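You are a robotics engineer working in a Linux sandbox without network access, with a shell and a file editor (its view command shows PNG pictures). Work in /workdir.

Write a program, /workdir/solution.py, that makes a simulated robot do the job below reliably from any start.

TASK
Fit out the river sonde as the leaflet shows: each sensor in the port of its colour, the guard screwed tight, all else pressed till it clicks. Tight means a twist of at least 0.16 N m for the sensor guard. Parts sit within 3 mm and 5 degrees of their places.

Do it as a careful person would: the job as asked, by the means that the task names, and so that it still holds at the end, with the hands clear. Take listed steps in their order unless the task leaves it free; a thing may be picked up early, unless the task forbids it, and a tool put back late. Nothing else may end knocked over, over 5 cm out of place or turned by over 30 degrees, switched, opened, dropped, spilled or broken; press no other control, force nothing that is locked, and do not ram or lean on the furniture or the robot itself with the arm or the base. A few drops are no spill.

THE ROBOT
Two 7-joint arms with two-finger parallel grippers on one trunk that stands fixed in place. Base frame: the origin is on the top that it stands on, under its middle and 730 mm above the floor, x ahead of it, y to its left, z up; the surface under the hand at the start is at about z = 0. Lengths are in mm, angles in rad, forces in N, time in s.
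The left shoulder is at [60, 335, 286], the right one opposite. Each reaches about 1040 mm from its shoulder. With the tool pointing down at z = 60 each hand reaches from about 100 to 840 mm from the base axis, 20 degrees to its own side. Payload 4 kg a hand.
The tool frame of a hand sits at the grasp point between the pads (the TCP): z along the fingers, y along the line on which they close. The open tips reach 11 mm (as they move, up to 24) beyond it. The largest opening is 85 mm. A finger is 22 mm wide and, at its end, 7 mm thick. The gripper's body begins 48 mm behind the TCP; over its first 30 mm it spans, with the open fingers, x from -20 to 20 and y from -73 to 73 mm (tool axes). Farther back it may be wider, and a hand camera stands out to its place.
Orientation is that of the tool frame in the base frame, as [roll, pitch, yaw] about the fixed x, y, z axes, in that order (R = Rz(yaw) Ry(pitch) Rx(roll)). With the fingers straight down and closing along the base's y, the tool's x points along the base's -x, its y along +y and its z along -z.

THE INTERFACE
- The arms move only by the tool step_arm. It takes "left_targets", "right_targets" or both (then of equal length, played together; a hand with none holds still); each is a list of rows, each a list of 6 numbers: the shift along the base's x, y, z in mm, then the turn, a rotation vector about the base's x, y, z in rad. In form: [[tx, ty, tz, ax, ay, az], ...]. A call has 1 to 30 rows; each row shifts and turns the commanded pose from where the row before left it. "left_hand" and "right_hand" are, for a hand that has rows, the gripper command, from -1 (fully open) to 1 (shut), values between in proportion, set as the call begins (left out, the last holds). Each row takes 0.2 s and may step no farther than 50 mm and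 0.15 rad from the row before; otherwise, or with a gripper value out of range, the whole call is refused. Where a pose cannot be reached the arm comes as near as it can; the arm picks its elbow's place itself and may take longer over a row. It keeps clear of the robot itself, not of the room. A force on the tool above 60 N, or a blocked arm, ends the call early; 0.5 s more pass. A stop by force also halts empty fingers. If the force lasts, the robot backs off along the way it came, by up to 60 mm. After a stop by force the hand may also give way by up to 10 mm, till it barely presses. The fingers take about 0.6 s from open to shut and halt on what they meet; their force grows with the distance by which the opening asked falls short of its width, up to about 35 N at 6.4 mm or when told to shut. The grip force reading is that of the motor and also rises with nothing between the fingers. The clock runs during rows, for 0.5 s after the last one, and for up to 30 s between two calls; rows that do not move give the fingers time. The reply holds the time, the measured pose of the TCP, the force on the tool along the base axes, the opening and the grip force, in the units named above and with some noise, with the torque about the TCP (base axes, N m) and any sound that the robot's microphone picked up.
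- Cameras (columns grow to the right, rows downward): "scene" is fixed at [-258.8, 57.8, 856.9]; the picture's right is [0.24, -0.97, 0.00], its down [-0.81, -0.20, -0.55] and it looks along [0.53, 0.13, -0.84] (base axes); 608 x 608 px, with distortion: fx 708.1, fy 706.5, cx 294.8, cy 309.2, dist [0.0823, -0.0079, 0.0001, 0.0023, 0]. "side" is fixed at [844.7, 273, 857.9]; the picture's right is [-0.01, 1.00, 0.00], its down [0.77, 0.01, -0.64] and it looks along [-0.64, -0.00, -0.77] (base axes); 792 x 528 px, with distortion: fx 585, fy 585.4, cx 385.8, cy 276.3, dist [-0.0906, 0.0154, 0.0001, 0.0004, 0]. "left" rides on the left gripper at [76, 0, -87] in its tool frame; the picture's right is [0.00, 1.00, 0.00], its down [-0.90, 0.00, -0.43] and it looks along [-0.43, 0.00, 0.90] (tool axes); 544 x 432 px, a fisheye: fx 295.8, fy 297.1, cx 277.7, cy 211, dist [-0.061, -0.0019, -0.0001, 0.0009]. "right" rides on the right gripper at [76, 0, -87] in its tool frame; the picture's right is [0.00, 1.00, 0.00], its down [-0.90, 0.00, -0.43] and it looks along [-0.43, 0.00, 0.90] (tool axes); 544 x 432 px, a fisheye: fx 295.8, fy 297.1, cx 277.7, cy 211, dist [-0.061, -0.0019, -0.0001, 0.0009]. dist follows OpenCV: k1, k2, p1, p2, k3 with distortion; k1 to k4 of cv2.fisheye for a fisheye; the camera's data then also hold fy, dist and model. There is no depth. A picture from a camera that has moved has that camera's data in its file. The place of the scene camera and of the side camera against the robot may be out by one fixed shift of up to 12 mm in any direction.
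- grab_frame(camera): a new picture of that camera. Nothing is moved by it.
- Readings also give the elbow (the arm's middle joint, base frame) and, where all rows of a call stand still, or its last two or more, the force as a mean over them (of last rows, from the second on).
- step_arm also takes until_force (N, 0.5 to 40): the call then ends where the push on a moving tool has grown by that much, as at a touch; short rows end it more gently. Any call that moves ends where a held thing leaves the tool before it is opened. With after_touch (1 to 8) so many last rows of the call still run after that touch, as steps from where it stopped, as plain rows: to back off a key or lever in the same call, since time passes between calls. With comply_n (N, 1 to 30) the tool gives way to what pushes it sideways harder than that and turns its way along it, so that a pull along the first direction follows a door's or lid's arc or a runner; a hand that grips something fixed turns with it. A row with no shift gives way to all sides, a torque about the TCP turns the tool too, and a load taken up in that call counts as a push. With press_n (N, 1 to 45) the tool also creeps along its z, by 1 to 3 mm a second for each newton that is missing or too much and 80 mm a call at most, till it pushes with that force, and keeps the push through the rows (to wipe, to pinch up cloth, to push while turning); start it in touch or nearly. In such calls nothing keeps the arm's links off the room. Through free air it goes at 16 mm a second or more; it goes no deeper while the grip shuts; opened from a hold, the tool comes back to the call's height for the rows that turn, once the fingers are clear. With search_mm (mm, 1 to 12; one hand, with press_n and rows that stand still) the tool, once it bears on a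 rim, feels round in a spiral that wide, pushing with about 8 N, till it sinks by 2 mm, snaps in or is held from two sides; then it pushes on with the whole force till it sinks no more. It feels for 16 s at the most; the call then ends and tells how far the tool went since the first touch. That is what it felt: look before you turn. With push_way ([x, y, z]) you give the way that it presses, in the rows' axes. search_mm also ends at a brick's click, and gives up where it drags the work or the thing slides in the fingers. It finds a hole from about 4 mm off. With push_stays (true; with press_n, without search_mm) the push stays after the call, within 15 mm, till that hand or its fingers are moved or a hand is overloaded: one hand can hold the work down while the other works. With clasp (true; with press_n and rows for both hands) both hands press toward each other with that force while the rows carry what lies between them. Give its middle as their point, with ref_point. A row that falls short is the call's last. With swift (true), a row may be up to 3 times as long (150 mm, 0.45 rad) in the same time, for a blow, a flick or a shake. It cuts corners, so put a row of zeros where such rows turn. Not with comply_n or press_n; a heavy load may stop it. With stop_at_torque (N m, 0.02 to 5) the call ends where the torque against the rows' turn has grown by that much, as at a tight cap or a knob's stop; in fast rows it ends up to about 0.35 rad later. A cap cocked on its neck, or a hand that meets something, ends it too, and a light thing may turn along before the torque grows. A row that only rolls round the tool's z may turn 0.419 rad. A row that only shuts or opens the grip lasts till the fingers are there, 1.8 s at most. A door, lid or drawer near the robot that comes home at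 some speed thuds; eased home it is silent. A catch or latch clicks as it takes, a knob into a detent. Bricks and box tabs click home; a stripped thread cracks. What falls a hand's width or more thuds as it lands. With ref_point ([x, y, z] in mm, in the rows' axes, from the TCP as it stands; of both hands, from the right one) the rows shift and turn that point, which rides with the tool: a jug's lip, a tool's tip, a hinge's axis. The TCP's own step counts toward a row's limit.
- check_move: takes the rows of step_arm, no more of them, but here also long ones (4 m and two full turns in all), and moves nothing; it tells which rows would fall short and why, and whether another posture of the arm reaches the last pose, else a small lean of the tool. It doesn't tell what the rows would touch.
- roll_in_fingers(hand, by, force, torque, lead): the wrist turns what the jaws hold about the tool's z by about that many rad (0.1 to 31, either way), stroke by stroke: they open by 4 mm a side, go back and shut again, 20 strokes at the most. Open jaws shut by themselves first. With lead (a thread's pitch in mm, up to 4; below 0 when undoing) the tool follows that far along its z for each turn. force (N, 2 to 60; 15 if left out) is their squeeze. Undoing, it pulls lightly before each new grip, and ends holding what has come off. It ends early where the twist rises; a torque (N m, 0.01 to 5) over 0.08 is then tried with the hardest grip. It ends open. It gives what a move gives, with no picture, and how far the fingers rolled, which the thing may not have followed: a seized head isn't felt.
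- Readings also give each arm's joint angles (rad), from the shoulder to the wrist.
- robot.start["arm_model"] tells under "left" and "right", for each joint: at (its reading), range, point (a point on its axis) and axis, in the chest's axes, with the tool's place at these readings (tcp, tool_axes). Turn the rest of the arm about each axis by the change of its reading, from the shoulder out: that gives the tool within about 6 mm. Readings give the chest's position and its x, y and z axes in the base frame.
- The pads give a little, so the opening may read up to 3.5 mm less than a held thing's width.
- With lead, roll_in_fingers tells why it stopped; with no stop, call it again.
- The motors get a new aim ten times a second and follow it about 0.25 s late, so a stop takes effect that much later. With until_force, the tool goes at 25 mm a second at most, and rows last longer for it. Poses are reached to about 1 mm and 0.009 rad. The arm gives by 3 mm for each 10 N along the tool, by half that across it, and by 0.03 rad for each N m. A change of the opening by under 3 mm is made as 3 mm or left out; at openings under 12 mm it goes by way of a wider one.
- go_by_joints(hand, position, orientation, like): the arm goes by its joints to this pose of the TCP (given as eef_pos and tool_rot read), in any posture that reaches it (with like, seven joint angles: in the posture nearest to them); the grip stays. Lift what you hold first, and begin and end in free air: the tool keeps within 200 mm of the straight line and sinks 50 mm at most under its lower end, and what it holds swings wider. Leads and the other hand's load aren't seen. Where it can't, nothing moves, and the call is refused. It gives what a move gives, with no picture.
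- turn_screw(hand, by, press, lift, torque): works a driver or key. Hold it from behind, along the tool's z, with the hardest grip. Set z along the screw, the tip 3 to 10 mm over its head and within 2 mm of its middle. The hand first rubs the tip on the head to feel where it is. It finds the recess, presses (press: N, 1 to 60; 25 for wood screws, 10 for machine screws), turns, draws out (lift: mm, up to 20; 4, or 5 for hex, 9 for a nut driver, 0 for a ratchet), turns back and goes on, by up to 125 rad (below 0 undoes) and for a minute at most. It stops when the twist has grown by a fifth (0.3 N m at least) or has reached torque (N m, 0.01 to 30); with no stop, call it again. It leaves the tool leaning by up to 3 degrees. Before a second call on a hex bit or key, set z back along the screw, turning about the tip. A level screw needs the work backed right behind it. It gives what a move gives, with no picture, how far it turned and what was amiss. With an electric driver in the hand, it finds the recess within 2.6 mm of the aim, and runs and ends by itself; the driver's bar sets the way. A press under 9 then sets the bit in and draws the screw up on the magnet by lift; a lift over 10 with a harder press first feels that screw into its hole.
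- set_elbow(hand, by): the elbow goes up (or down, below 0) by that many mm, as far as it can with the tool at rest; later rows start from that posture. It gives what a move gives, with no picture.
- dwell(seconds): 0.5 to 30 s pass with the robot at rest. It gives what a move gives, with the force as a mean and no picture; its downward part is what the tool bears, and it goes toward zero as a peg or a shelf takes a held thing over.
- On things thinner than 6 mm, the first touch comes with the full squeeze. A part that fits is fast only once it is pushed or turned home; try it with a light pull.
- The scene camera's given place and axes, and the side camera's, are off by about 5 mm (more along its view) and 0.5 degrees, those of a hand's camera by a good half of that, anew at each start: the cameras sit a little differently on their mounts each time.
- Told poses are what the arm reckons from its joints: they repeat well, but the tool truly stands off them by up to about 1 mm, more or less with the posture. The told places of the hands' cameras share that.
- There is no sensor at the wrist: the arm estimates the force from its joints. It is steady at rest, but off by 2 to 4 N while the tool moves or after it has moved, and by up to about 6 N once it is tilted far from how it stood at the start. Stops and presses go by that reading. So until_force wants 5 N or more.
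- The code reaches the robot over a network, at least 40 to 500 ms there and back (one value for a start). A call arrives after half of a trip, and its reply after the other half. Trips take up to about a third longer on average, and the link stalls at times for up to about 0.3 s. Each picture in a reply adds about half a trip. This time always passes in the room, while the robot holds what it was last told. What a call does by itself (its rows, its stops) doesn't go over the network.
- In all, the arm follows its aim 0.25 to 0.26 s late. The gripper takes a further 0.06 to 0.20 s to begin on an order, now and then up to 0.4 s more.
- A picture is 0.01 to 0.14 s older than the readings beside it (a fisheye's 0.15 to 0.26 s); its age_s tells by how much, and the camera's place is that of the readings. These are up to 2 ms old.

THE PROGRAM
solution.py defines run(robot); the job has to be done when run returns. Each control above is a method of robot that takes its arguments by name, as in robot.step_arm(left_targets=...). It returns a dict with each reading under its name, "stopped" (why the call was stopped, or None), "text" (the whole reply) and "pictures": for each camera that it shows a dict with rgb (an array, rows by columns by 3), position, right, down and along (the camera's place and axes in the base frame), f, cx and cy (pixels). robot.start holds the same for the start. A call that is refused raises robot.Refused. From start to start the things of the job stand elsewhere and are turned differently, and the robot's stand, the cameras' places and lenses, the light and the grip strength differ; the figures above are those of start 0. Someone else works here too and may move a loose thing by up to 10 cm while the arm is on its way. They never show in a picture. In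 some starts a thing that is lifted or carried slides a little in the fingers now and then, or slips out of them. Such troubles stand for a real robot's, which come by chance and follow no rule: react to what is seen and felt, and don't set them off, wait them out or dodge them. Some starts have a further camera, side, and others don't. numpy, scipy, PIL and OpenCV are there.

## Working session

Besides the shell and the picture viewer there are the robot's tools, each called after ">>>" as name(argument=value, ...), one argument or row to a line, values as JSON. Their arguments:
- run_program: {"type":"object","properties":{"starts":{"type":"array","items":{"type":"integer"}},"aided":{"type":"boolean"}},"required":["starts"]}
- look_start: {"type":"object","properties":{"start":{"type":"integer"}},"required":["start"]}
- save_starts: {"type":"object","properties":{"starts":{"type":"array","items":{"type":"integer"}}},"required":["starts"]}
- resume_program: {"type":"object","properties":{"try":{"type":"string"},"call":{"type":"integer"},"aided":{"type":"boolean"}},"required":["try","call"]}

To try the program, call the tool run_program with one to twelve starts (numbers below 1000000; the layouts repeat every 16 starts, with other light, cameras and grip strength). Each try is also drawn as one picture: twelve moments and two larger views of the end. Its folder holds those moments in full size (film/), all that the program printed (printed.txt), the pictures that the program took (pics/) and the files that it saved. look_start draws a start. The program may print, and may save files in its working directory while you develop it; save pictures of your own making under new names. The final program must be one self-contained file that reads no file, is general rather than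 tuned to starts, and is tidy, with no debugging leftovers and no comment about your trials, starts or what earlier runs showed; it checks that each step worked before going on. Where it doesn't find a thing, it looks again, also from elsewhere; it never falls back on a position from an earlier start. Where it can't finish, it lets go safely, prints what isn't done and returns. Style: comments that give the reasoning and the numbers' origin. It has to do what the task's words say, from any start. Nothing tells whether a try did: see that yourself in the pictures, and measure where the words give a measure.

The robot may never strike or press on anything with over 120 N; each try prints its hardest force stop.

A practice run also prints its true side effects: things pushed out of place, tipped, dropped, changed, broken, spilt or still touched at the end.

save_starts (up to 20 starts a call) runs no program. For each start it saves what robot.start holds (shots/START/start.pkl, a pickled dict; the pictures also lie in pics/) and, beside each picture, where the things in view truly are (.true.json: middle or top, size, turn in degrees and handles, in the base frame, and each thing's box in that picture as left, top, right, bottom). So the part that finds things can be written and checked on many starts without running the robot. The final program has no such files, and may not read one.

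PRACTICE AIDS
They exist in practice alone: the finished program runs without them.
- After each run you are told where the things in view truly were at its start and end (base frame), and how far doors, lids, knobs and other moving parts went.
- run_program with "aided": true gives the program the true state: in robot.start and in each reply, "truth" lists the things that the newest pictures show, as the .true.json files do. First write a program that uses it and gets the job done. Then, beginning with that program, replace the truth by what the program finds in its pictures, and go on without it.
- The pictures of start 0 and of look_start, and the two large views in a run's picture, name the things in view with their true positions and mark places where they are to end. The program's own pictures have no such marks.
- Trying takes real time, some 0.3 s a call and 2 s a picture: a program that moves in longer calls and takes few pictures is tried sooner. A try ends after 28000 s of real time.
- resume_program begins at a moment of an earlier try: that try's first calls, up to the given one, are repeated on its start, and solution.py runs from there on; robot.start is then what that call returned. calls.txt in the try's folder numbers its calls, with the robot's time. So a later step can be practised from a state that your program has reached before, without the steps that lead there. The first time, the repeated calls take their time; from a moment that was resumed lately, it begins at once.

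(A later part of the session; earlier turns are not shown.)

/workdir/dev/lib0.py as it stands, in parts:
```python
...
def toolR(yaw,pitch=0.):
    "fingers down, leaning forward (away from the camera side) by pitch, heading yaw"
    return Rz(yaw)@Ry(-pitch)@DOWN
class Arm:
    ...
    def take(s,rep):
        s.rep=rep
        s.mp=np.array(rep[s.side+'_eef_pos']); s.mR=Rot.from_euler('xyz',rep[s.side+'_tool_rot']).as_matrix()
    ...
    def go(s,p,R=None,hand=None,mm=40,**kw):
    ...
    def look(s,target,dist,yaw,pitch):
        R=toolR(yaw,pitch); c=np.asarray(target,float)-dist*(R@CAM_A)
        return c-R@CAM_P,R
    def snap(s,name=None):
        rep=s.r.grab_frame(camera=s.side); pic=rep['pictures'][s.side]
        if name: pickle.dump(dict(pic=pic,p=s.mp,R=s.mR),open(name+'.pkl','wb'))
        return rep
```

View /workdir/dev/leaf.png

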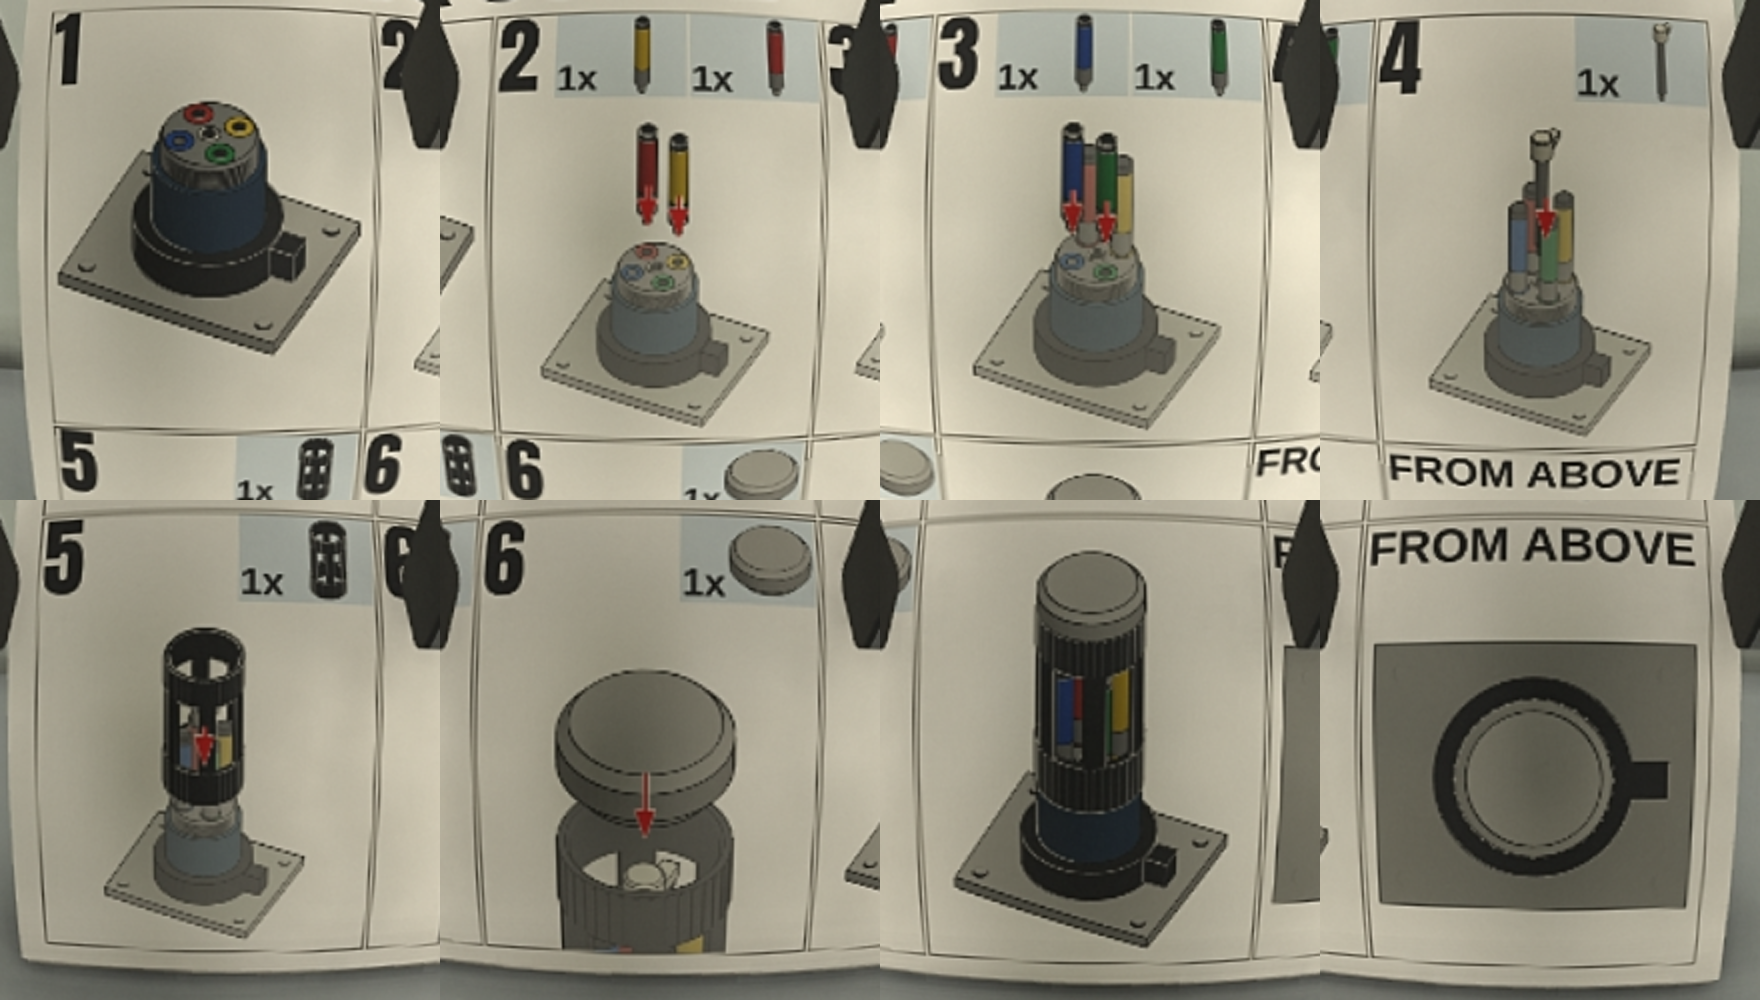

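View /workdir/dev/parts.png

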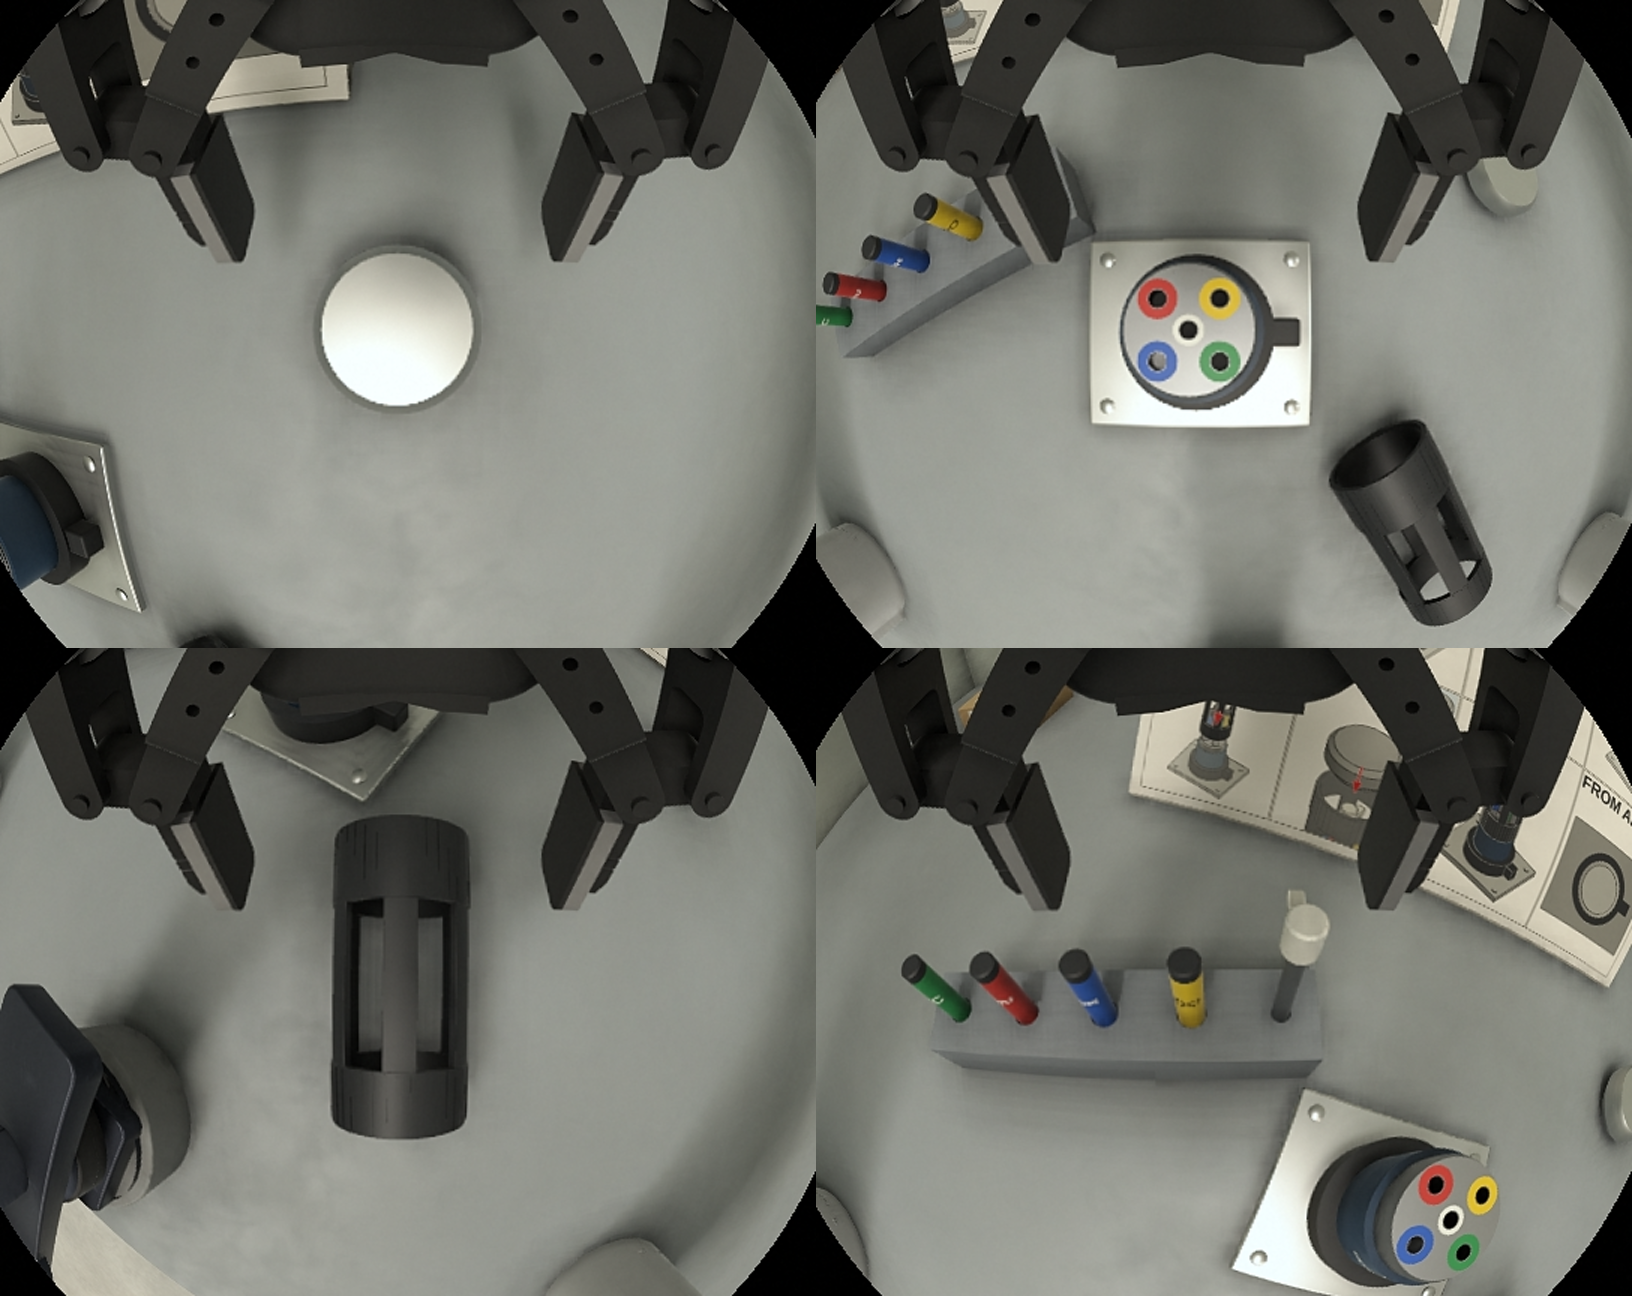

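```bash
cd /workdir; python3 - <<'E'
import pickle,numpy as np
np.set_printoptions(precision=2,suppress=True,linewidth=200)
for s in range(16):
    st=pickle.load(open(f'shots/{s}/start.pkl','rb'))
    print(s,'L',st['left_joint angles'],st['left_elbow'],'R',st['right_joint angles'],st['right_elbow'],st['arm_model']['left']['point'][0],st['arm_model']['right']['point'][0])
for s in range(16):
    st=pickle.load(open(f'shots/{s}/start.pkl','rb'))
    print(s,[(c,p['rgb'].shape[:2],p['f'],p['cx'],p['cy'],p['model']) for c,p in st['pictures'].items() if c!='left'],st['pictures']['side']['position'])
E
```

```text
0 L [-0.072, 0.302, 0.71, 1.386, -0.195, 1.525, -2.374] [189.1, 345.9, 685.9] R [0.836, 0.396, 0.005, 1.377, -0.002, 1.368, 2.311] [173.0, -213.1, 673.9] [60.0, 330.0, -128.3] [60.0, -330.0, -128.3]
1 L [-0.787, 0.611, -1.766, 1.62, 0.6, 1.642, 2.168] [217.9, 507.1, 633.9] R [0.073, 0.391, -0.616, 1.504, 0.229, 1.321, 2.428] [216.9, -324.9, 675.7] [60.0, 330.0, -128.3] [60.0, -330.0, -128.3]
2 L [1.913, -0.555, 1.368, 1.648, 0.546, 1.609, 2.588] [142.0, 530.0, 647.1] R [0.836, 0.354, 0.04, 1.255, -0.014, 1.534, 2.342] [162.0, -225.2, 679.9] [60.0, 330.0, -128.3] [60.0, -330.0, -128.3]
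3 L [-0.253, 0.41, -1.049, 1.426, 0.353, 1.508, 2.36] [215.0, 379.0, 674.0] R [-0.696, 0.606, -1.464, 1.442, 0.602, 1.616, 2.428] [233.1, -489.1, 634.9] [60.0, 330.0, -128.3] [60.0, -330.0, -128.3]
4 L [-0.667, 0.611, -1.34, 1.585, 0.599, 1.428, 2.419] [239.1, 483.9, 633.9] R [0.25, 0.424, -0.464, 1.428, 0.19, 1.335, 2.419] [227.0, -294.0, 671.1] [60.0, 330.0, -128.3] [60.0, -330.0, -128.3]
5 L [0.026, 0.138, 0.585, 1.662, -0.077, 1.367, -2.573] [121.2, 335.0, 702.0] R [0.834, 0.452, -0.031, 1.452, 0.016, 1.236, 2.274] [187.9, -197.1, 664.0] [60.0, 330.0, -128.3] [60.0, -330.0, -128.3]
6 L [0.548, 0.393, 1.159, 1.635, -0.37, 1.356, -2.478] [206.9, 250.8, 672.1] R [0.757, 0.356, -0.042, 1.485, 0.016, 1.3, 2.34] [170.2, -233.0, 679.8] [60.0, 330.0, -128.3] [60.0, -330.0, -128.3]
7 L [0.396, 0.344, 0.871, 1.656, -0.274, 1.269, -2.615] [197.9, 281.0, 680.1] R [0.836, 0.37, 0.019, 1.283, -0.003, 1.491, 2.327] [166.0, -221.0, 678.0] [60.0, 330.0, -128.3] [60.0, -330.0, -128.3]
8 L [0.065, 0.209, 0.576, 1.59, -0.115, 1.375, -2.618] [151.1, 331.1, 697.1] R [0.916, 0.476, 0.009, 1.185, -0.003, 1.478, 2.234] [182.1, -180.2, 660.0] [60.0, 330.0, -128.3] [60.0, -330.0, -128.3]
9 L [-0.379, 0.248, -0.89, 1.634, 0.199, 1.354, 2.602] [149.1, 374.1, 694.9] R [0.408, 0.173, -0.291, 1.464, 0.049, 1.511, 2.442] [127.0, -307.0, 701.0] [60.0, 330.0, -128.3] [60.0, -330.0, -128.3]
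10 L [0.023, 0.29, 0.63, 1.632, -0.176, 1.278, -2.503] [184.2, 334.0, 687.8] R [0.916, 0.414, 0.091, 1.213, -0.037, 1.517, 2.311] [168.0, -199.1, 671.0] [60.0, 330.0, -128.3] [60.0, -330.0, -128.3]
11 L [0.0, 0.513, 0.74, 1.34, -0.342, 1.414, -2.416] [271.2, 337.0, 649.8] R [0.866, 0.375, 0.059, 1.168, -0.021, 1.6, 2.327] [163.9, -215.9, 676.9] [60.0, 330.0, -128.3] [60.0, -330.0, -128.3]
12 L [-1.045, 0.62, -1.637, 1.688, 0.62, 1.513, 2.492] [168.9, 543.0, 632.1] R [0.497, 0.419, -0.178, 1.145, 0.072, 1.583, 2.482] [212.0, -254.0, 671.2] [60.0, 330.0, -128.3] [60.0, -330.0, -128.3]
13 L [2.032, -0.799, 1.185, 1.698, 0.742, 1.751, 2.314] [201.0, 592.1, 583.1] R [0.742, 0.328, -0.042, 1.484, 0.016, 1.332, 2.358] [163.1, -243.2, 684.0] [60.0, 330.0, -128.3] [60.0, -330.0, -128.3]
14 L [2.147, -0.787, 1.312, 1.705, 0.759, 1.656, 2.288] [227.9, 571.0, 586.9] R [0.347, 0.405, -0.344, 1.333, 0.134, 1.426, 2.457] [215.9, -279.1, 673.0] [60.0, 330.0, -128.3] [60.0, -330.0, -128.3]
15 L [-0.983, 0.557, -1.545, 1.634, 0.559, 1.503, 2.545] [171.0, 517.2, 645.8] R [0.571, 0.276, -0.192, 1.56, 0.054, 1.311, 2.372] [158.1, -273.1, 691.1] [60.0, 330.0, -128.3] [60.0, -330.0, -128.3]
0 [('scene', (608, 608), 708.1, 294.8, 309.2, 'radial'), ('right', (432, 544), 295.8, 277.7, 211.0, 'fisheye'), ('side', (528, 792), 585.0, 385.8, 276.3, 'radial')] [844.7 273.  857.9]
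1 [('scene', (608, 608), 683.1, 294.8, 309.2, 'radial'), ('right', (432, 544), 295.8, 277.7, 211.0, 'fisheye'), ('side', (528, 792), 591.0, 385.8, 276.3, 'radial')] [ -35.9 -346.7  818.3]
2 [('scene', (608, 608), 688.2, 294.8, 309.2, 'radial'), ('right', (432, 544), 295.8, 277.7, 211.0, 'fisheye'), ('side', (528, 792), 501.9, 385.8, 276.3, 'radial')] [ -40.1 -116.7  978.5]
3 [('scene', (608, 608), 510.5, 294.8, 309.2, 'radial'), ('right', (432, 544), 295.8, 277.7, 211.0, 'fisheye'), ('side', (528, 792), 674.6, 385.8, 276.3, 'radial')] [-234.7 -782.5 1086.5]
4 [('scene', (608, 608), 668.8, 294.8, 309.2, 'radial'), ('right', (432, 544), 295.8, 277.7, 211.0, 'fisheye'), ('side', (528, 792), 674.6, 385.8, 276.3, 'radial')] [ 76.5 463.7 846.7]
5 [('scene', (608, 608), 586.6, 294.8, 309.2, 'radial'), ('right', (432, 544), 295.8, 277.7, 211.0, 'fisheye'), ('side', (528, 792), 674.6, 385.8, 276.3, 'radial')] [ 220.4   69.8 1052.7]
6 [('scene', (608, 608), 657.2, 294.8, 309.2, 'radial'), ('right', (432, 544), 295.8, 277.7, 211.0, 'fisheye'), ('side', (528, 792), 674.6, 385.8, 276.3, 'radial')] [  51.3   33.6 1374.7]
7 [('scene', (608, 608), 279.2, 294.8, 309.2, 'radial'), ('right', (432, 544), 295.8, 277.7, 211.0, 'fisheye'), ('side', (528, 792), 561.6, 385.8, 276.3, 'radial')] [ 494.5 -489.4  700.3]
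8 [('scene', (608, 608), 749.2, 294.8, 309.2, 'radial'), ('right', (432, 544), 295.8, 277.7, 211.0, 'fisheye'), ('side', (528, 792), 674.6, 385.8, 276.3, 'radial')] [-695.3  296.3 1478.5]
9 [('scene', (608, 608), 598.6, 294.8, 309.2, 'radial'), ('right', (432, 544), 295.8, 277.7, 211.0, 'fisheye'), ('side', (528, 792), 625.2, 385.8, 276.3, 'radial')] [ 400.  -532.3  693.9]
10 [('scene', (608, 608), 820.5, 294.8, 309.2, 'radial'), ('right', (432, 544), 295.8, 277.7, 211.0, 'fisheye'), ('side', (528, 792), 674.6, 385.8, 276.3, 'radial')] [ -59.6   92.2 1048.4]
11 [('scene', (608, 608), 625.1, 294.8, 309.2, 'radial'), ('right', (432, 544), 295.8, 277.7, 211.0, 'fisheye'), ('side', (528, 792), 578.2, 385.8, 276.3, 'radial')] [ 468.7 -414.2  961.7]
12 [('scene', (608, 608), 270.6, 294.8, 309.2, 'radial'), ('right', (432, 544), 295.8, 277.7, 211.0, 'fisheye'), ('side', (528, 792), 559.2, 385.8, 276.3, 'radial')] [ 472.1 -400.7  852.4]
13 [('scene', (608, 608), 619.6, 294.8, 309.2, 'radial'), ('right', (432, 544), 295.8, 277.7, 211.0, 'fisheye'), ('side', (528, 792), 645.8, 385.8, 276.3, 'radial')] [ 355.7 -425.   853. ]
14 [('scene', (608, 608), 820.5, 294.8, 309.2, 'radial'), ('right', (432, 544), 295.8, 277.7, 211.0, 'fisheye'), ('side', (528, 792), 672.5, 385.8, 276.3, 'radial')] [-122.7  454.3  860.3]
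15 [('scene', (608, 608), 820.5, 294.8, 309.2, 'radial'), ('right', (432, 544), 295.8, 277.7, 211.0, 'fisheye'), ('side', (528, 792), 563.6, 385.8, 276.3, 'radial')] [-63.7  11.8 992.9]
```

```bash
cd /workdir; cat > dev/tail.py <<'E'

# ---- development only: records every call ----
import pickle as _pk, traceback as _tb, time as _tm
class _Rec:
    def __init__(s, r): s._r=r; s.start=r.start; s.Refused=r.Refused; s.log=[('start',{},r.start)]
    def __getattr__(s, n):
        f=getattr(s._r,n)
        def g(**k):
            try: rep=f(**k)
            except s._r.Refused as e:
                s.log.append((n,k,{'refused':str(e)})); raise
            s.log.append((n,k,rep)); return rep
        return g
_run=run
def run(robot):
    r=_Rec(robot)
    try: _run(r)
    except Exception: _tb.print_exc()
    finally:
        _pk.dump(r.log,open('log.pkl','wb'))
E
cat > dev/kin0.py <<'E'
import numpy as np
from scipy.spatial.transform import Rotation as Rot
class Kin:
    def __init__(s,start,side):
        m=start['arm_model'][side]; o=np.array(start['chest position']); A=np.array(start['chest axes']).T
        s.at=np.array(m['at']); s.rng=np.array(m['range']); s.pt=np.array(m['point'])@A.T+o; s.ax=np.array(m['axis'])@A.T
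        s.ax/=np.linalg.norm(s.ax,axis=1)[:,None]
        s.tcp=A@np.array(m['tcp'])+o; s.R=A@np.array(m['tool_axes']).T
    def fk(s,q):
        R=np.eye(3);t=np.zeros(3);P=[];Z=[]
        for i in range(7):
            p=R@s.pt[i]+t; z=R@s.ax[i]; P.append(p);Z.append(z)
            Q=Rot.from_rotvec(z*(q[i]-s.at[i])).as_matrix(); R=Q@R; t=Q@(t-p)+p
        return R@s.tcp+t,R@s.R,np.array(P),np.array(Z)
    def jac(s,q):
        p,R,P,Z=s.fk(q); return np.vstack([np.cross(Z,p-P).T/1000,Z.T]),p,R
    def follow(s,q,p1,R1,n=30):
        q=np.array(q,float);p0,R0,_,_=s.fk(q); w=Rot.from_matrix(R1@R0.T).as_rotvec()
        for k in range(1,n+1):
            pt=p0+(p1-p0)*k/n; Rt=Rot.from_rotvec(w*k/n).as_matrix()@R0
            for it in range(2):
                J,p,R=s.jac(q); e=np.r_[(pt-p)/1000,Rot.from_matrix(Rt@R.T).as_rotvec()]
                q+=np.linalg.pinv(J)@e
        return q
E
python3 - <<'E'
import sys;sys.path.insert(0,'/workdir/dev')
from kin0 import *
from lib0 import *
import pickle
np.set_printoptions(precision=3,suppress=True,linewidth=200)
st=pickle.load(open('shots/1/start.pkl','rb'))
K=Kin(st,'right'); print(K.follow(st['right_joint angles'],np.array([300,-40,330.]),toolR(0)),[0.305, 0.229, -0.723, 1.588, 0.157, 1.384, 2.094])
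p,R,P,Z=K.fk(np.zeros(7)); print(p,R,P,Z)
K=Kin(st,'left'); print(K.follow(st['left_joint angles'],np.array([350,447,350.]),toolR(0)),[-1.347, 0.845, -2.068, 1.691, 0.75, 1.843, 2.489])
p,R,P,Z=K.fk(np.zeros(7)); print(p,R,P,Z)
E
```

```text
[ 0.304  0.227 -0.718  1.587  0.151  1.385  2.104] [0.305, 0.229, -0.723, 1.588, 0.157, 1.384, 2.094]
[  60.063 -328.705 1330.324] [[-1.  0.  0.]
 [-0. -1. -0.]
 [ 0. -0.  1.]] [[  60.    -330.     157.4  ]
 [  60.005 -335.415  285.7  ]
 [  60.026 -341.767  496.16 ]
 [  60.056 -335.366  706.501]
 [  60.052 -328.999  914.894]
 [  60.067 -328.839 1020.824]
 [  60.08  -328.696 1188.324]] [[ 0.  0.  1.]
 [ 0.  1.  0.]
 [-0.  0. -1.]
 [ 0.  1.  0.]
 [-0.  0. -1.]
 [ 0.  1.  0.]
 [-0.  0. -1.]]
[-1.35   0.836 -2.061  1.693  0.746  1.839  2.49 ] [-1.347, 0.845, -2.068, 1.691, 0.75, 1.843, 2.489]
[  59.914  328.561 1330.362] [[-1.  0.  0.]
 [-0. -1. -0.]
 [ 0. -0.  1.]] [[  60.     330.     157.4  ]
 [  60.008  335.374  285.7  ]
 [  59.996  341.762  496.159]
 [  59.987  335.407  706.516]
 [  60.005  328.986  914.914]
 [  59.981  328.807 1020.862]
 [  59.931  328.596 1188.362]] [[ 0.  0. -1.]
 [ 0.  1.  0.]
 [-0.  0.  1.]
 [-0.  1. -0.]
 [ 0. -0.  1.]
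 [-0.  1. -0.]
 [ 0. -0.  1.]]
```

```bash
cd /workdir; cat > dev/cam0.py <<'E'
import numpy as np, cv2
class Cam:
    def __init__(s,pic):
        s.rgb=pic['rgb']; s.p=np.array(pic['position'],float)
        A=np.array([pic['right'],pic['down'],pic['along']],float).T
        u,_,vt=np.linalg.svd(A); s.R=u@vt
        s.f=np.array([pic['f'],pic.get('fy',pic['f'])]); s.c=np.array([pic['cx'],pic['cy']]); s.k=np.array(pic['dist']); s.fish=pic['model']=='fisheye'
    def px(s,P):
        q=(np.asarray(P,float)-s.p)@s.R
        if s.fish:
            r=np.hypot(q[...,0],q[...,1])+1e-9; t=np.arctan2(r,q[...,2]); t2=t*t
            d=t*(1+t2*(s.k[0]+t2*(s.k[1]+t2*(s.k[2]+t2*s.k[3]))))
            return q[...,:2]*(d/r)[...,None]*s.f+s.c
        x=q[...,0]/q[...,2];y=q[...,1]/q[...,2];r2=x*x+y*y;k1,k2,p1,p2,k3=s.k
        g=1+r2*(k1+r2*(k2+r2*k3))
        return np.stack([x*g+2*p1*x*y+p2*(r2+2*x*x),y*g+p1*(r2+2*y*y)+2*p2*x*y],-1)*s.f+s.c
    def ray(s,uv):
        m=(np.asarray(uv,float)-s.c)/s.f
        if s.fish:
            d=np.hypot(m[...,0],m[...,1])+1e-9;t=d.copy()
            for _ in range(12):
                t2=t*t;t=d/(1+t2*(s.k[0]+t2*(s.k[1]+t2*(s.k[2]+t2*s.k[3]))))
            q=np.concatenate([m*(np.sin(t)/d)[...,None],np.cos(t)[...,None]],-1)
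        else:
            K=np.array([[s.f[0],0,s.c[0]],[0,s.f[1],s.c[1]],[0,0,1]])
            n=cv2.undistortPoints(np.asarray(uv,float).reshape(-1,1,2),K,s.k).reshape(m.shape)
            q=np.concatenate([n,np.ones(n.shape[:-1]+(1,))],-1);q/=np.linalg.norm(q,axis=-1,keepdims=True)
        return q@s.R.T
    def onz(s,uv,z):
        d=s.ray(uv);return s.p+d*((z-s.p[2])/d[...,2])[...,None]
    def ortho(s,o,ex,ey,n,m,res):
        u=(np.arange(n)-(n-1)/2)*res;v=(np.arange(m)-(m-1)/2)*res
        P=np.asarray(o,float)+u[None,:,None]*np.asarray(ex,float)+v[:,None,None]*np.asarray(ey,float)
        uv=s.px(P).astype(np.float32)
        return cv2.remap(s.rgb,uv[...,0],uv[...,1],cv2.INTER_CUBIC)
def tri(cams,uvs):
    A=np.zeros((3,3));b=np.zeros(3)
    for c,uv in zip(cams,uvs):
        d=c.ray(np.array(uv,float));M=np.eye(3)-np.outer(d,d);A+=M;b+=M@c.p
    P=np.linalg.solve(A,b)
    return P,[np.round(c.px(P)-uv,2) for c,uv in zip(cams,uvs)]
E
python3 - <<'E'
import sys;sys.path.insert(0,'/workdir/dev')
from cam0 import *
import pickle
np.set_printoptions(precision=2,suppress=True,linewidth=200)
d='runs/002_start1/'
cams=[Cam(pickle.load(open(d+n+'.pkl','rb'))['pic']) for n in('sonde','holder')]
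def un(x,y): return np.array([543-(x+.5)/1.5+.5,431-(y+.5)/1.5+.5])
pts={'red':[(1157-816,298),(1436-816,1185-648)],'yel':[(1220-816,298),(1482-816,1195-648)],'blue':[(1157-816,361),(1415-816,1244-648)],'green':[(1220-816,361),(1463-816,1252-648)],'w':[(1188-816,330),(1451-816,1220-648)],
'screw':[(1107-816,260),(1316-816,1112-648)],'screw2':[(1107-816,406),(1258-816,1257-648)]}
for k,v in pts.items(): print(k,*tri(cams,[un(*a) for a in v]))
E
```

```text
red [279.68  39.79  85.82] [array([-0.05, -0.84]), array([-0.24,  0.82])]
yel [279.72  17.72  85.34] [array([-0.04, -0.65]), array([-0.17,  0.6 ])]
blue [257.88  39.86  85.38] [array([-0.02, -0.45]), array([-0.14,  0.43])]
green [257.77  17.75  85.17] [array([-0.03, -0.72]), array([-0.2 ,  0.65])]
w [268.61  28.86  86.  ] [array([-0.03, -0.6 ]), array([-0.17,  0.56])]
screw [307.23  77.15  11.27] [array([-0.  , -0.04]), array([-0.01,  0.04])]
screw2 [229.5   77.36  10.16] [array([-0.  , -0.01]), array([-0.  ,  0.01])]
```

```bash
cd /workdir; cat > dev/kin1.py <<'E'
import numpy as np
from scipy.spatial.transform import Rotation as Rot
UP=np.array([0.,0,1])
def nrm(v): return v/np.maximum(np.linalg.norm(v,axis=-1,keepdims=True),1e-9)
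def rot(v):
    v=np.asarray(v,float); return Rot.from_rotvec(v.reshape(-1,3)).as_matrix().reshape(v.shape[:-1]+(3,3))
def wrap(a): return (a+np.pi)%(2*np.pi)-np.pi
class Chain:
    def __init__(s,start,side):
        m=start['arm_model'][side]; o=np.array(start['chest position']); A=np.array(start['chest axes']).T
        s.at=np.array(m['at']); s.rng=np.array(m['range']); s.pt=np.array(m['point'])@A.T+o; s.ax=nrm(np.array(m['axis'])@A.T)
        s.tcp=A@np.array(m['tcp'])+o; s.R=Rot.from_matrix(A@np.array(m['tool_axes']).T).as_matrix()
        p,s.R0,P,Z=s.fk(np.zeros(7))
        s.sign=np.sign(Z.sum(1)); s.S=np.r_[P[0,:2],P[1,2]]; s.len=np.diff([P[1,2],P[3,2],P[5,2],p[2]])
    def fk(s,q):
        q=np.asarray(q,float); sh=q.shape[:-1]
        R=np.broadcast_to(np.eye(3),sh+(3,3)); t=np.zeros(sh+(3,));P=[];Z=[]
        for i in range(7):
            P.append(R@s.pt[i]+t); Z.append(R@s.ax[i])
            R=R@rot(s.ax[i]*(q[...,i,None]-s.at[i])); t=P[-1]-R@s.pt[i]
        return R@s.tcp+t,R@s.R,np.stack(P,-2),np.stack(Z,-2)
    def newton(s,q,p,R):
        a,B,P,Z=s.fk(q)
        J=np.concatenate([np.cross(Z,a[...,None,:]-P)/1000,Z],-1)
        w=Rot.from_matrix((R@B.swapaxes(-1,-2)).reshape(-1,3,3)).as_rotvec().reshape(a.shape)
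        e=np.concatenate([(p-a)/1000,w],-1)
        return q+(J@np.linalg.solve(J.swapaxes(-1,-2)@J+1e-5*np.eye(6),e[...,None]))[...,0]
    def ik(s,p,R,swivel=0.):
        a,b,c=s.len; W=p-c*R[...,2]-s.S; d=np.linalg.norm(W,axis=-1,keepdims=True); n=W/d
        ok=(d[...,0]<a+b-8)&(d[...,0]>a-b+8)
        ca=np.clip((a*a+d*d-b*b)/(2*a*d),-1,1); sw=np.asarray(swivel)[...,None]
        side=nrm(np.cross(UP,n)); up=np.cross(n,side)
        u=n*ca+np.sqrt(1-ca*ca)*(up*np.cos(sw)+side*np.sin(sw)); v=nrm(W-a*u); y=nrm(np.cross(u,v))
        t4=np.arccos(np.clip((u*v).sum(-1),-1,1))
        R3=np.stack([np.cross(y,u),y,u],-1); R4=np.stack([np.cross(y,v),y,v],-1)
        def zyz(M): return np.stack([np.arctan2(M[...,1,2],M[...,0,2]),np.arccos(np.clip(M[...,2,2],-1,1)),np.arctan2(M[...,2,1],-M[...,2,0])],-1)
        sh=zyz(R3); sh=np.where(np.abs(sh[...,2:])>np.pi/2+1e-9,wrap(sh*[1,-1,1]+[np.pi,0,np.pi]),sh)
        q=np.concatenate([sh,t4[...,None],zyz(R4.swapaxes(-1,-2)@R@s.R0.T)],-1)*s.sign
        for _ in range(3): q=s.newton(q,p,R)
        return q,ok
E
python3 - <<'E'
import sys;sys.path.insert(0,'/workdir/dev')
from kin1 import *
from lib0 import *
import pickle
np.set_printoptions(precision=3,suppress=True,linewidth=200)
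st=pickle.load(open('shots/1/start.pkl','rb'))
for side in('left','right'):
    K=Chain(st,side); print(K.sign,K.S,K.len)
    for p,y,t in(([300,40,130.],0,0),([300,-200,130.],1,.4),([330,335,500.],1.5,0),([250,335,650.],1.5,0)):
        q,ok=K.ik(np.array(p),toolR(y,t)); a,B,P,Z=K.fk(q); print(q,ok,a,np.abs(B-toolR(y,t)).max(),P[3])
E
cat dev/lib0.py dev/kin1.py > dev/base.py; cat >> dev/base.py <<'E'
def jump(A,p,R,sw=0.):
    K=Chain(A.r.start,A.side); q,ok=K.ik(np.array(p,float),R,sw)
    t0=A.rep['t']
    try: rep=A.r.go_by_joints(hand=A.side,position=[float(x) for x in p],orientation=[float(x) for x in Rot.from_matrix(R).as_euler('xyz')],like=[float(x) for x in q])
    except A.r.Refused as e:
        print('refused',np.round(p),np.round(q,2),e); return None
    A.take(rep); A.p=np.array(p,float); A.R=R
    print('jump',np.round(p),ok,np.round(q,2),rep[A.side+'_joint angles'],round(rep['t']-t0,1),rep['stopped'],np.round(A.mp-A.p,1))
    return rep
def brief(A,tag=''):
    r=A.rep;s=A.side
    keep=[l for l in r['text'].split('\n') if not l.startswith(('left_','right_','chest','t:')) and 'joints allow' not in l]
    print(tag,r['t'],r[s+'_eef_pos'],r[s+'_tool_rot'],'F',r[s+'_wrist_force'],'T',r[s+'_ft_torque'],'open',r[s+'_opening'],r[s+'_grasp_force'],keep)
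E
cat dev/base.py > solution.py; cat >> solution.py <<'E'
def run(robot):
    A=Arm(robot,'right'); L=Arm(robot,'left'); rad=np.radians
    rep=jump(L,[300,335,600],toolR(rad(90))); print(rep['text'])
    jump(A,[300,-40,300],toolR(0))
    for yaw,pit,d in ((0,-25,150),(0,0,140),(-60,0,140),(-120,0,140),(-180,0,140),(120,0,140),(120,-25,200),(-90,20,150),(-90,50,170)):
        p,R=A.look([268.7,28.8,85],d,rad(yaw),rad(pit)); 
        if jump(A,p+[0,0,60],R): A.go(p); A.snap(); A.go(p+[0,0,60])
    jump(A,[300,-40,300],toolR(0))
    u=np.array([np.cos(rad(34)),np.sin(rad(34)),0])
    for yaw,pit,e,d in ((34,15,-1,150),(214,10,1,170),(124,0,0,170)):
        p,R=A.look([157,-95,29]+u*61*e,d,rad(yaw),rad(pit)); 
        if jump(A,p+[0,0,120],R): A.go(p); A.snap(); A.go(p+[0,0,120])
    jump(A,[300,-140,300],toolR(0))
    p,R=A.look([374,-169,13],170,rad(60),rad(40)); 
    if jump(A,p+[0,0,120],R): A.go(p); A.snap(); A.go(p+[0,0,120])
    jump(A,[300,-40,300],toolR(0))
E
cat dev/tail.py >> solution.py
```

```text
[-1.  1.  1.  1.  1.  1.  1.] [ 60.  330.  285.7] [420.816 314.346 309.5  ]
[ 0.876  0.404  0.     2.002 -0.     0.735  2.266] True [300.  40. 130.] 2.586232211074948e-14 [170.115 206.318 672.604]
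[1.299 1.007 0.    0.872 0.295 1.538 0.792] True [ 300. -200.  130.] 2.1155299734232358e-13 [160.851 -11.101 510.645]
[-0.021 -0.064  0.003  1.298  0.     1.907  1.665] True [330. 335. 500.] 3.3659855703205195e-14 [ 33.188 334.857 705.667]
[-0.03   0.008  0.004  0.627  0.     2.506  1.675] True [250. 335. 650.] 2.3799891598190453e-13 [ 63.283 335.509 706.501]
[ 1.  1. -1.  1. -1.  1. -1.] [  60.  -330.   285.7] [420.801 314.322 309.5  ]
[ 0.992  0.519  0.     1.791 -0.     0.832  2.149] True [300.  40. 130.] 2.6998665629060748e-14 [ 178.564 -158.239  651.139]
[ 0.158  0.123  0.002  2.609 -1.153  0.324 -1.205] True [ 300. -200.  130.] 3.1576963266388702e-12 [ 111.993 -327.17   703.303]
[ -2.303   0.284   0.151   0.245  -0.07   -0.856 -14.21 ] False [ -58.977 -462.399 1253.741] 1.94648541043937 [ -23.427 -414.644  689.409]
[-1.859 -0.278 -0.116 -0.301 -3.137  2.56  -3.092] False [123.433 -47.941 644.042] 0.06022506107372608 [  87.777 -217.276  690.205]
```

>>> run_program(
  starts=[1],
)

```text
start 1: the program ran to its end; ended at 0 s after 1 calls; force stops 0; side effects: none; picture: runs/003_start1/film.png
truly, at the start (base frame, mm): pH sensor middle [310.0, 187.0, 47.0], turned -68.0 degrees; conductivity sensor middle [280.0, 261.0, 47.0], turned -68.0 degrees; optical sensor middle [325.0, 150.0, 47.0], turned -68.0 degrees; turbidity sensor middle [295.0, 224.0, 47.0], turned -68.0 degrees; sensor wiper middle [347.0, 117.0, 58.0], turned -68.0 degrees; sensor guard middle [157.0, -95.0, 29.0], turned 34.0 degrees; steel sinker middle [374.0, -169.0, 13.0], turned 127.0 degrees; sonde leaflet middle [572.0, 60.0, 133.0], turned -91.0 degrees; sensor holder middle [310.0, 187.0, 19.0], turned -68.0 degrees
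truly, at the end (base frame, mm): pH sensor middle [310.0, 187.0, 47.0], turned -68.0 degrees; conductivity sensor middle [280.0, 261.0, 47.0], turned -68.0 degrees; optical sensor middle [325.0, 150.0, 47.0], turned -68.0 degrees; turbidity sensor middle [295.0, 224.0, 47.0], turned -68.0 degrees; sensor wiper middle [347.0, 117.0, 58.0], turned -68.0 degrees; sensor guard middle [157.0, -95.0, 29.0], turned 34.0 degrees; steel sinker middle [374.0, -169.0, 13.0], turned 127.0 degrees; sonde leaflet middle [572.0, 60.0, 133.0], turned -91.0 degrees; sensor holder middle [310.0, 187.0, 19.0], turned -68.0 degrees
refused [300 335 600] [-0.02 -0.    0.    0.87  0.    2.27  1.6 ] it found no way there; nothing moved
Traceback (most recent call last):
  File "solution.py", line 130, in run
    try: _run(r)
         ~~~~^^^
  File "solution.py", line 100, in run
    rep=jump(L,[300,335,600],toolR(rad(90))); print(rep['text'])
                                                    ~~~^^^^^^^^
TypeError: 'NoneType' object is not subscriptable
```

```bash
cd /workdir; ls runs
```

```text
002_start1
003_start1
```

```bash
cd /workdir; sed -i 's/\[300,335,600\]/[330,335,490]/' solution.py
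```

```text
(no output)
```

>>> run_program(
  starts=[1],
  aided=true,
)

```text
start 1: the program ran to its end; ended at 141 s after 54 calls; force stops 0; side effects: none; picture: runs/004_start1/film.png
truly, at the start (base frame, mm): pH sensor middle [310.0, 187.0, 47.0], turned -68.0 degrees; conductivity sensor middle [280.0, 261.0, 47.0], turned -68.0 degrees; optical sensor middle [325.0, 150.0, 47.0], turned -68.0 degrees; turbidity sensor middle [295.0, 224.0, 47.0], turned -68.0 degrees; sensor wiper middle [347.0, 117.0, 58.0], turned -68.0 degrees; sensor guard middle [157.0, -95.0, 29.0], turned 34.0 degrees; steel sinker middle [374.0, -169.0, 13.0], turned 127.0 degrees; sonde leaflet middle [572.0, 60.0, 133.0], turned -91.0 degrees; sensor holder middle [310.0, 187.0, 19.0], turned -68.0 degrees
truly, at the end (base frame, mm): pH sensor middle [310.0, 187.0, 47.0], turned -68.0 degrees; conductivity sensor middle [280.0, 261.0, 47.0], turned -68.0 degrees; optical sensor middle [325.0, 150.0, 47.0], turned -68.0 degrees; turbidity sensor middle [295.0, 224.0, 47.0], turned -68.0 degrees; sensor wiper middle [347.0, 117.0, 58.0], turned -68.0 degrees; sensor guard middle [157.0, -95.0, 29.0], turned 34.0 degrees; steel sinker middle [374.0, -169.0, 13.0], turned 127.0 degrees; sonde leaflet middle [572.0, 60.0, 133.0], turned -91.0 degrees; sensor holder middle [310.0, 187.0, 19.0], turned -68.0 degrees
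]
left_ft_torque: [0.2, -0.06, -0.1]
left_opening: 85.3
left_grasp_force: 0.1
left_joint angles: [-0.07, -0.07, -0.04, 1.337, -0.003, 1.876, 1.6]
left_elbow: [30.1, 332.9, 706.1]
right_eef_pos: [105.2, -129.5, 166.7]
right_tool_rot: [3.142, 0.262, -2.546]
right_wrist_force: [-0.9, -1.3, 3.1]
right_ft_torque: [0.19, -0.11, -0.15]
right_opening: 85.3
right_grasp_force: 0.0
right_joint angles: [1.025, -0.124, -0.588, 2.531, 0.279, 0.593, 1.902]
right_elbow: [37.0, -380.8, 703.0]
right hand out of reach, approached as far as the arm can: row 2 (row 2: joint 4 at its end (1 is at the shoulder); short by 28.0 mm and 0.0 rad)
right joints allow a turn about the tool's z of: [6.283, -1.222]
chest position: [0.0, 0.0, 285.7]
chest axes: [[1.0, 0.0, 0.0], [0.0, 1.0, 0.0], [0.0, 0.0, 1.0]]
jump [215. -56. 215.] True [ 0.99  0.24  0.    1.91 -0.07  1.15 -0.36] [0.97, 0.243, -0.017, 1.916, -0.07, 1.141, -0.358] 8.0 None [-0.  -0.2 -0.1]
jump [155. -93. 215.] True [ 1.19 -0.    0.    2.19  0.    0.95 -2.16] [1.173, -0.002, -0.009, 2.189, -0.002, 0.956, -2.155] 6.1 None [ 0.2 -0.7 -0.3]
jump [ 300 -140  300] True [ 0.67  0.02  0.    1.87 -0.    1.26  2.48] [0.778, 0.016, 0.115, 1.871, -0.002, 1.258, 2.48] 14.3 None [-0.4  0.2 -0.4]
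jump [ 354. -204.  186.] True [-0.24  0.13  0.    2.54 -1.28  0.7  -0.74] [-0.379, 0.14, -0.157, 2.534, -1.274, 0.674, -0.75] 10.2 None [-0.1  0.1 -0.1]
go [ 354. -204.   66.] stopped None err 101.30859528402173 t: 126.3
left_eef_pos: [329.6, 335.6, 489.7]
left_tool_rot: [3.14, 0.0, -1.571]
left_wrist_force: [0.9, -1.3, -0.7]
left_ft_torque: [0.2, -0.03, -0.12]
left_opening: 85.3
left_grasp_force: 0.0
left_joint angles: [-0.07, -0.07, -0.04, 1.337, -0.003, 1.876, 1.6]
left_elbow: [30.1, 332.9, 706.1]
right_eef_pos: [355.5, -204.1, 167.0]
right_tool_rot: [3.134, 0.695, -2.093]
right_wrist_force: [-1.1, -0.7, 2.0]
right_ft_torque: [0.03, -0.15, -0.03]
right_opening: 85.3
right_grasp_force: 0.0
right_joint angles: [-1.196, 0.602, -1.339, 2.527, -0.187, 0.086, -1.89]
right_elbow: [136.1, -551.1, 635.9]
right hand out of reach, approached as far as the arm can: row 1 (row 1: joint 4 at its end (1 is at the shoulder); short by 21.0 mm and 0.0 rad)
right joints allow a turn about the tool's z of: [2.094, -6.283]
chest position: [0.0, 0.0, 285.7]
chest axes: [[1.0, 0.0, 0.0], [0.0, 1.0, 0.0], [0.0, 0.0, 1.0]]
jump [300 -40 300] True [ 0.88  0.18  0.    1.68 -0.    1.28  2.27] [0.85, 0.182, -0.035, 1.681, 0.01, 1.283, 2.255] 13.0 None [-0.3 -0.4 -0.2]
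```

```bash
cd /workdir; ls runs
```

```text
002_start1
003_start1
004_start1
```

```bash
cd /workdir; grep -E "^jump|^refused" runs/004_start1/printed.txt | cut -c1-200; python3 - <<'E'
import sys;sys.path.insert(0,'/workdir/dev')
from cam0 import *
import pickle
from PIL import Image
log=pickle.load(open('runs/004_start1/log.pkl','rb'))
pics=[r['pictures']['right'] for n,k,r in log if n=='grab_frame']
print(len(pics))
ims=[Cam(p).ortho([268.7,28.8,85],[0,-1,0],[-1,0,0],260,260,.25) for p in pics[:9]]
top=np.hstack(ims[:5]);b=np.hstack(ims[5:9]+[np.zeros_like(ims[0])])
c=np.hstack([cv2.resize(p['rgb'][::-1,::-1][100:350,160:380],(325,370),interpolation=cv2.INTER_CUBIC) for p in pics[9:13]])
c=(255*(c/255.)**.6).astype(np.uint8)
Image.fromarray(np.vstack([top,b,c])).save('dev/o.png')
E
```

```text
jump [330 335 490] True [-0.02 -0.07  0.    1.34  0.    1.87  1.59] [-0.07, -0.07, -0.038, 1.337, -0.003, 1.876, 1.6] 5.4 None [-0.5  0.8 -0.1]
jump [300 -40 300] True [ 0.88  0.18  0.    1.68 -0.    1.28  2.27] [0.834, 0.18, -0.047, 1.684, 0.007, 1.278, 2.262] 8.2 None [-0.3 -0.6 -0.2]
jump [300.  29. 184.] True [ 0.77  0.63  0.    1.49 -0.3   1.36  2.49] [0.766, 0.63, -0.003, 1.482, -0.3, 1.367, 2.484] 2.1 None [ 0.3  0.  -0.6]
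jump [284.  29. 184.] True [ 1.01  0.4   0.    1.77 -0.    0.96  2.13] [1.021, 0.401, 0.014, 1.775, -0.002, 0.965, 2.135] 2.1 None [-0.3 -0.5  0.2]
jump [277.  15. 184.] True [ 1.01  0.37  0.    1.83 -0.    0.95  1.09] [1.037, 0.37, 0.04, 1.824, -0.017, 0.946, 1.107] 3.9 None [0.2 0.3 0.4]
jump [261.  15. 184.] True [ 1.04  0.35  0.    1.85 -0.    0.94  0.01] [1.04, 0.356, 0.0, 1.85, -0.002, 0.935, 0.009] 4.1 None [ 0.1  0.  -0.3]
jump [253.  29. 184.] True [ 1.07  0.37  0.    1.83 -0.    0.95 -1.07] [1.077, 0.37, 0.003, 1.829, -0.003, 0.942, -1.072] 4.0 None [-0.8 -0.1 -0.3]
jump [261.  42. 184.] True [ 1.07  0.4   0.    1.77 -0.    0.96 -2.12] [1.084, 0.403, 0.01, 1.775, 0.0, 0.963, -2.119] 3.9 None [-0.4  0.2 -0.5]
jump [254.  55. 234.] True [ 1.32  0.57  0.    1.41  0.3   1.48 -2.44] [1.323, 0.567, 0.012, 1.414, 0.297, 1.484, -2.429] 2.4 None [0.1 0.2 0.5]
jump [269.  35. 194.] True [1.15 0.6  0.   1.46 0.14 1.4  0.37] [1.131, 0.6, -0.031, 1.461, 0.157, 1.403, 0.36] 9.1 None [ 0.7 -0.  -0.1]
refused [269.  78. 190.] [1.26 1.1  0.   0.75 0.28 2.12 0.36] it found no way there; nothing moved
jump [300 -40 300] True [ 0.88  0.18  0.    1.68 -0.    1.28  2.27] [0.792, 0.183, -0.101, 1.679, 0.019, 1.278, 2.244] 6.6 None [ 0.3  0.3 -0.2]
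jump [ 105. -130.  199.] True [ 1.7  -0.21  0.01  2.47  0.33  0.79  1.81] [1.651, -0.209, -0.037, 2.468, 0.321, 0.782, 1.834] 3.0 None [-0.1  0.1  0.3]
jump [215. -56. 215.] True [ 0.99  0.24  0.    1.91 -0.07  1.15 -0.36] [0.97, 0.243, -0.017, 1.916, -0.07, 1.141, -0.358] 8.0 None [-0.  -0.2 -0.1]
jump [155. -93. 215.] True [ 1.19 -0.    0.    2.19  0.    0.95 -2.16] [1.173, -0.002, -0.009, 2.189, -0.002, 0.956, -2.155] 6.1 None [ 0.2 -0.7 -0.3]
jump [ 300 -140  300] True [ 0.67  0.02  0.    1.87 -0.    1.26  2.48] [0.778, 0.016, 0.115, 1.871, -0.002, 1.258, 2.48] 14.3 None [-0.4  0.2 -0.4]
jump [ 354. -204.  186.] True [-0.24  0.13  0.    2.54 -1.28  0.7  -0.74] [-0.379, 0.14, -0.157, 2.534, -1.274, 0.674, -0.75] 10.2 None [-0.1  0.1 -0.1]
jump [300 -40 300] True [ 0.88  0.18  0.    1.68 -0.    1.28  2.27] [0.85, 0.182, -0.035, 1.681, 0.01, 1.283, 2.255] 13.0 None [-0.3 -0.4 -0.2]
12Traceback (most recent call last):
  File "<stdin>", line 12, in <module>
    return _nx.concatenate(arrs, 0, dtype=dtype, casting=casting)
           ~~~~~~~~~~~~~~~^^^^^^^^^^^^^^^^^^^^^^^^^^^^^^^^^^^^^^^
ValueError: all the input array dimensions except for the concatenation axis must match exactly, but along dimension 1, the array at index 0 has size 1300 and the array at index 2 has size 975
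```

View /workdir/dev/o.png

```text
The path /workdir/dev/o.png does not exist. Please provide a valid path.
```

```bash
cd /workdir; python3 - <<'E'
import sys;sys.path.insert(0,'/workdir/dev')
from cam0 import *
import pickle
from PIL import Image
log=pickle.load(open('runs/004_start1/log.pkl','rb'))
pics=[r['pictures']['right'] for n,k,r in log if n=='grab_frame']
ims=[Cam(p).ortho([268.7,28.8,85],[0,-1,0],[-1,0,0],325,280,.22) for p in pics[:8]]
top=np.hstack(ims[:4]);b=np.hstack(ims[4:8])
c=np.hstack([cv2.resize(p['rgb'][::-1,::-1][100:350,160:380],(325,370),interpolation=cv2.INTER_CUBIC) for p in pics[8:12]])
c=(255*(c/255.)**.6).astype(np.uint8)
Image.fromarray(np.vstack([top,b,c])).save('dev/o.png')
E
```

```text
(no output)
```

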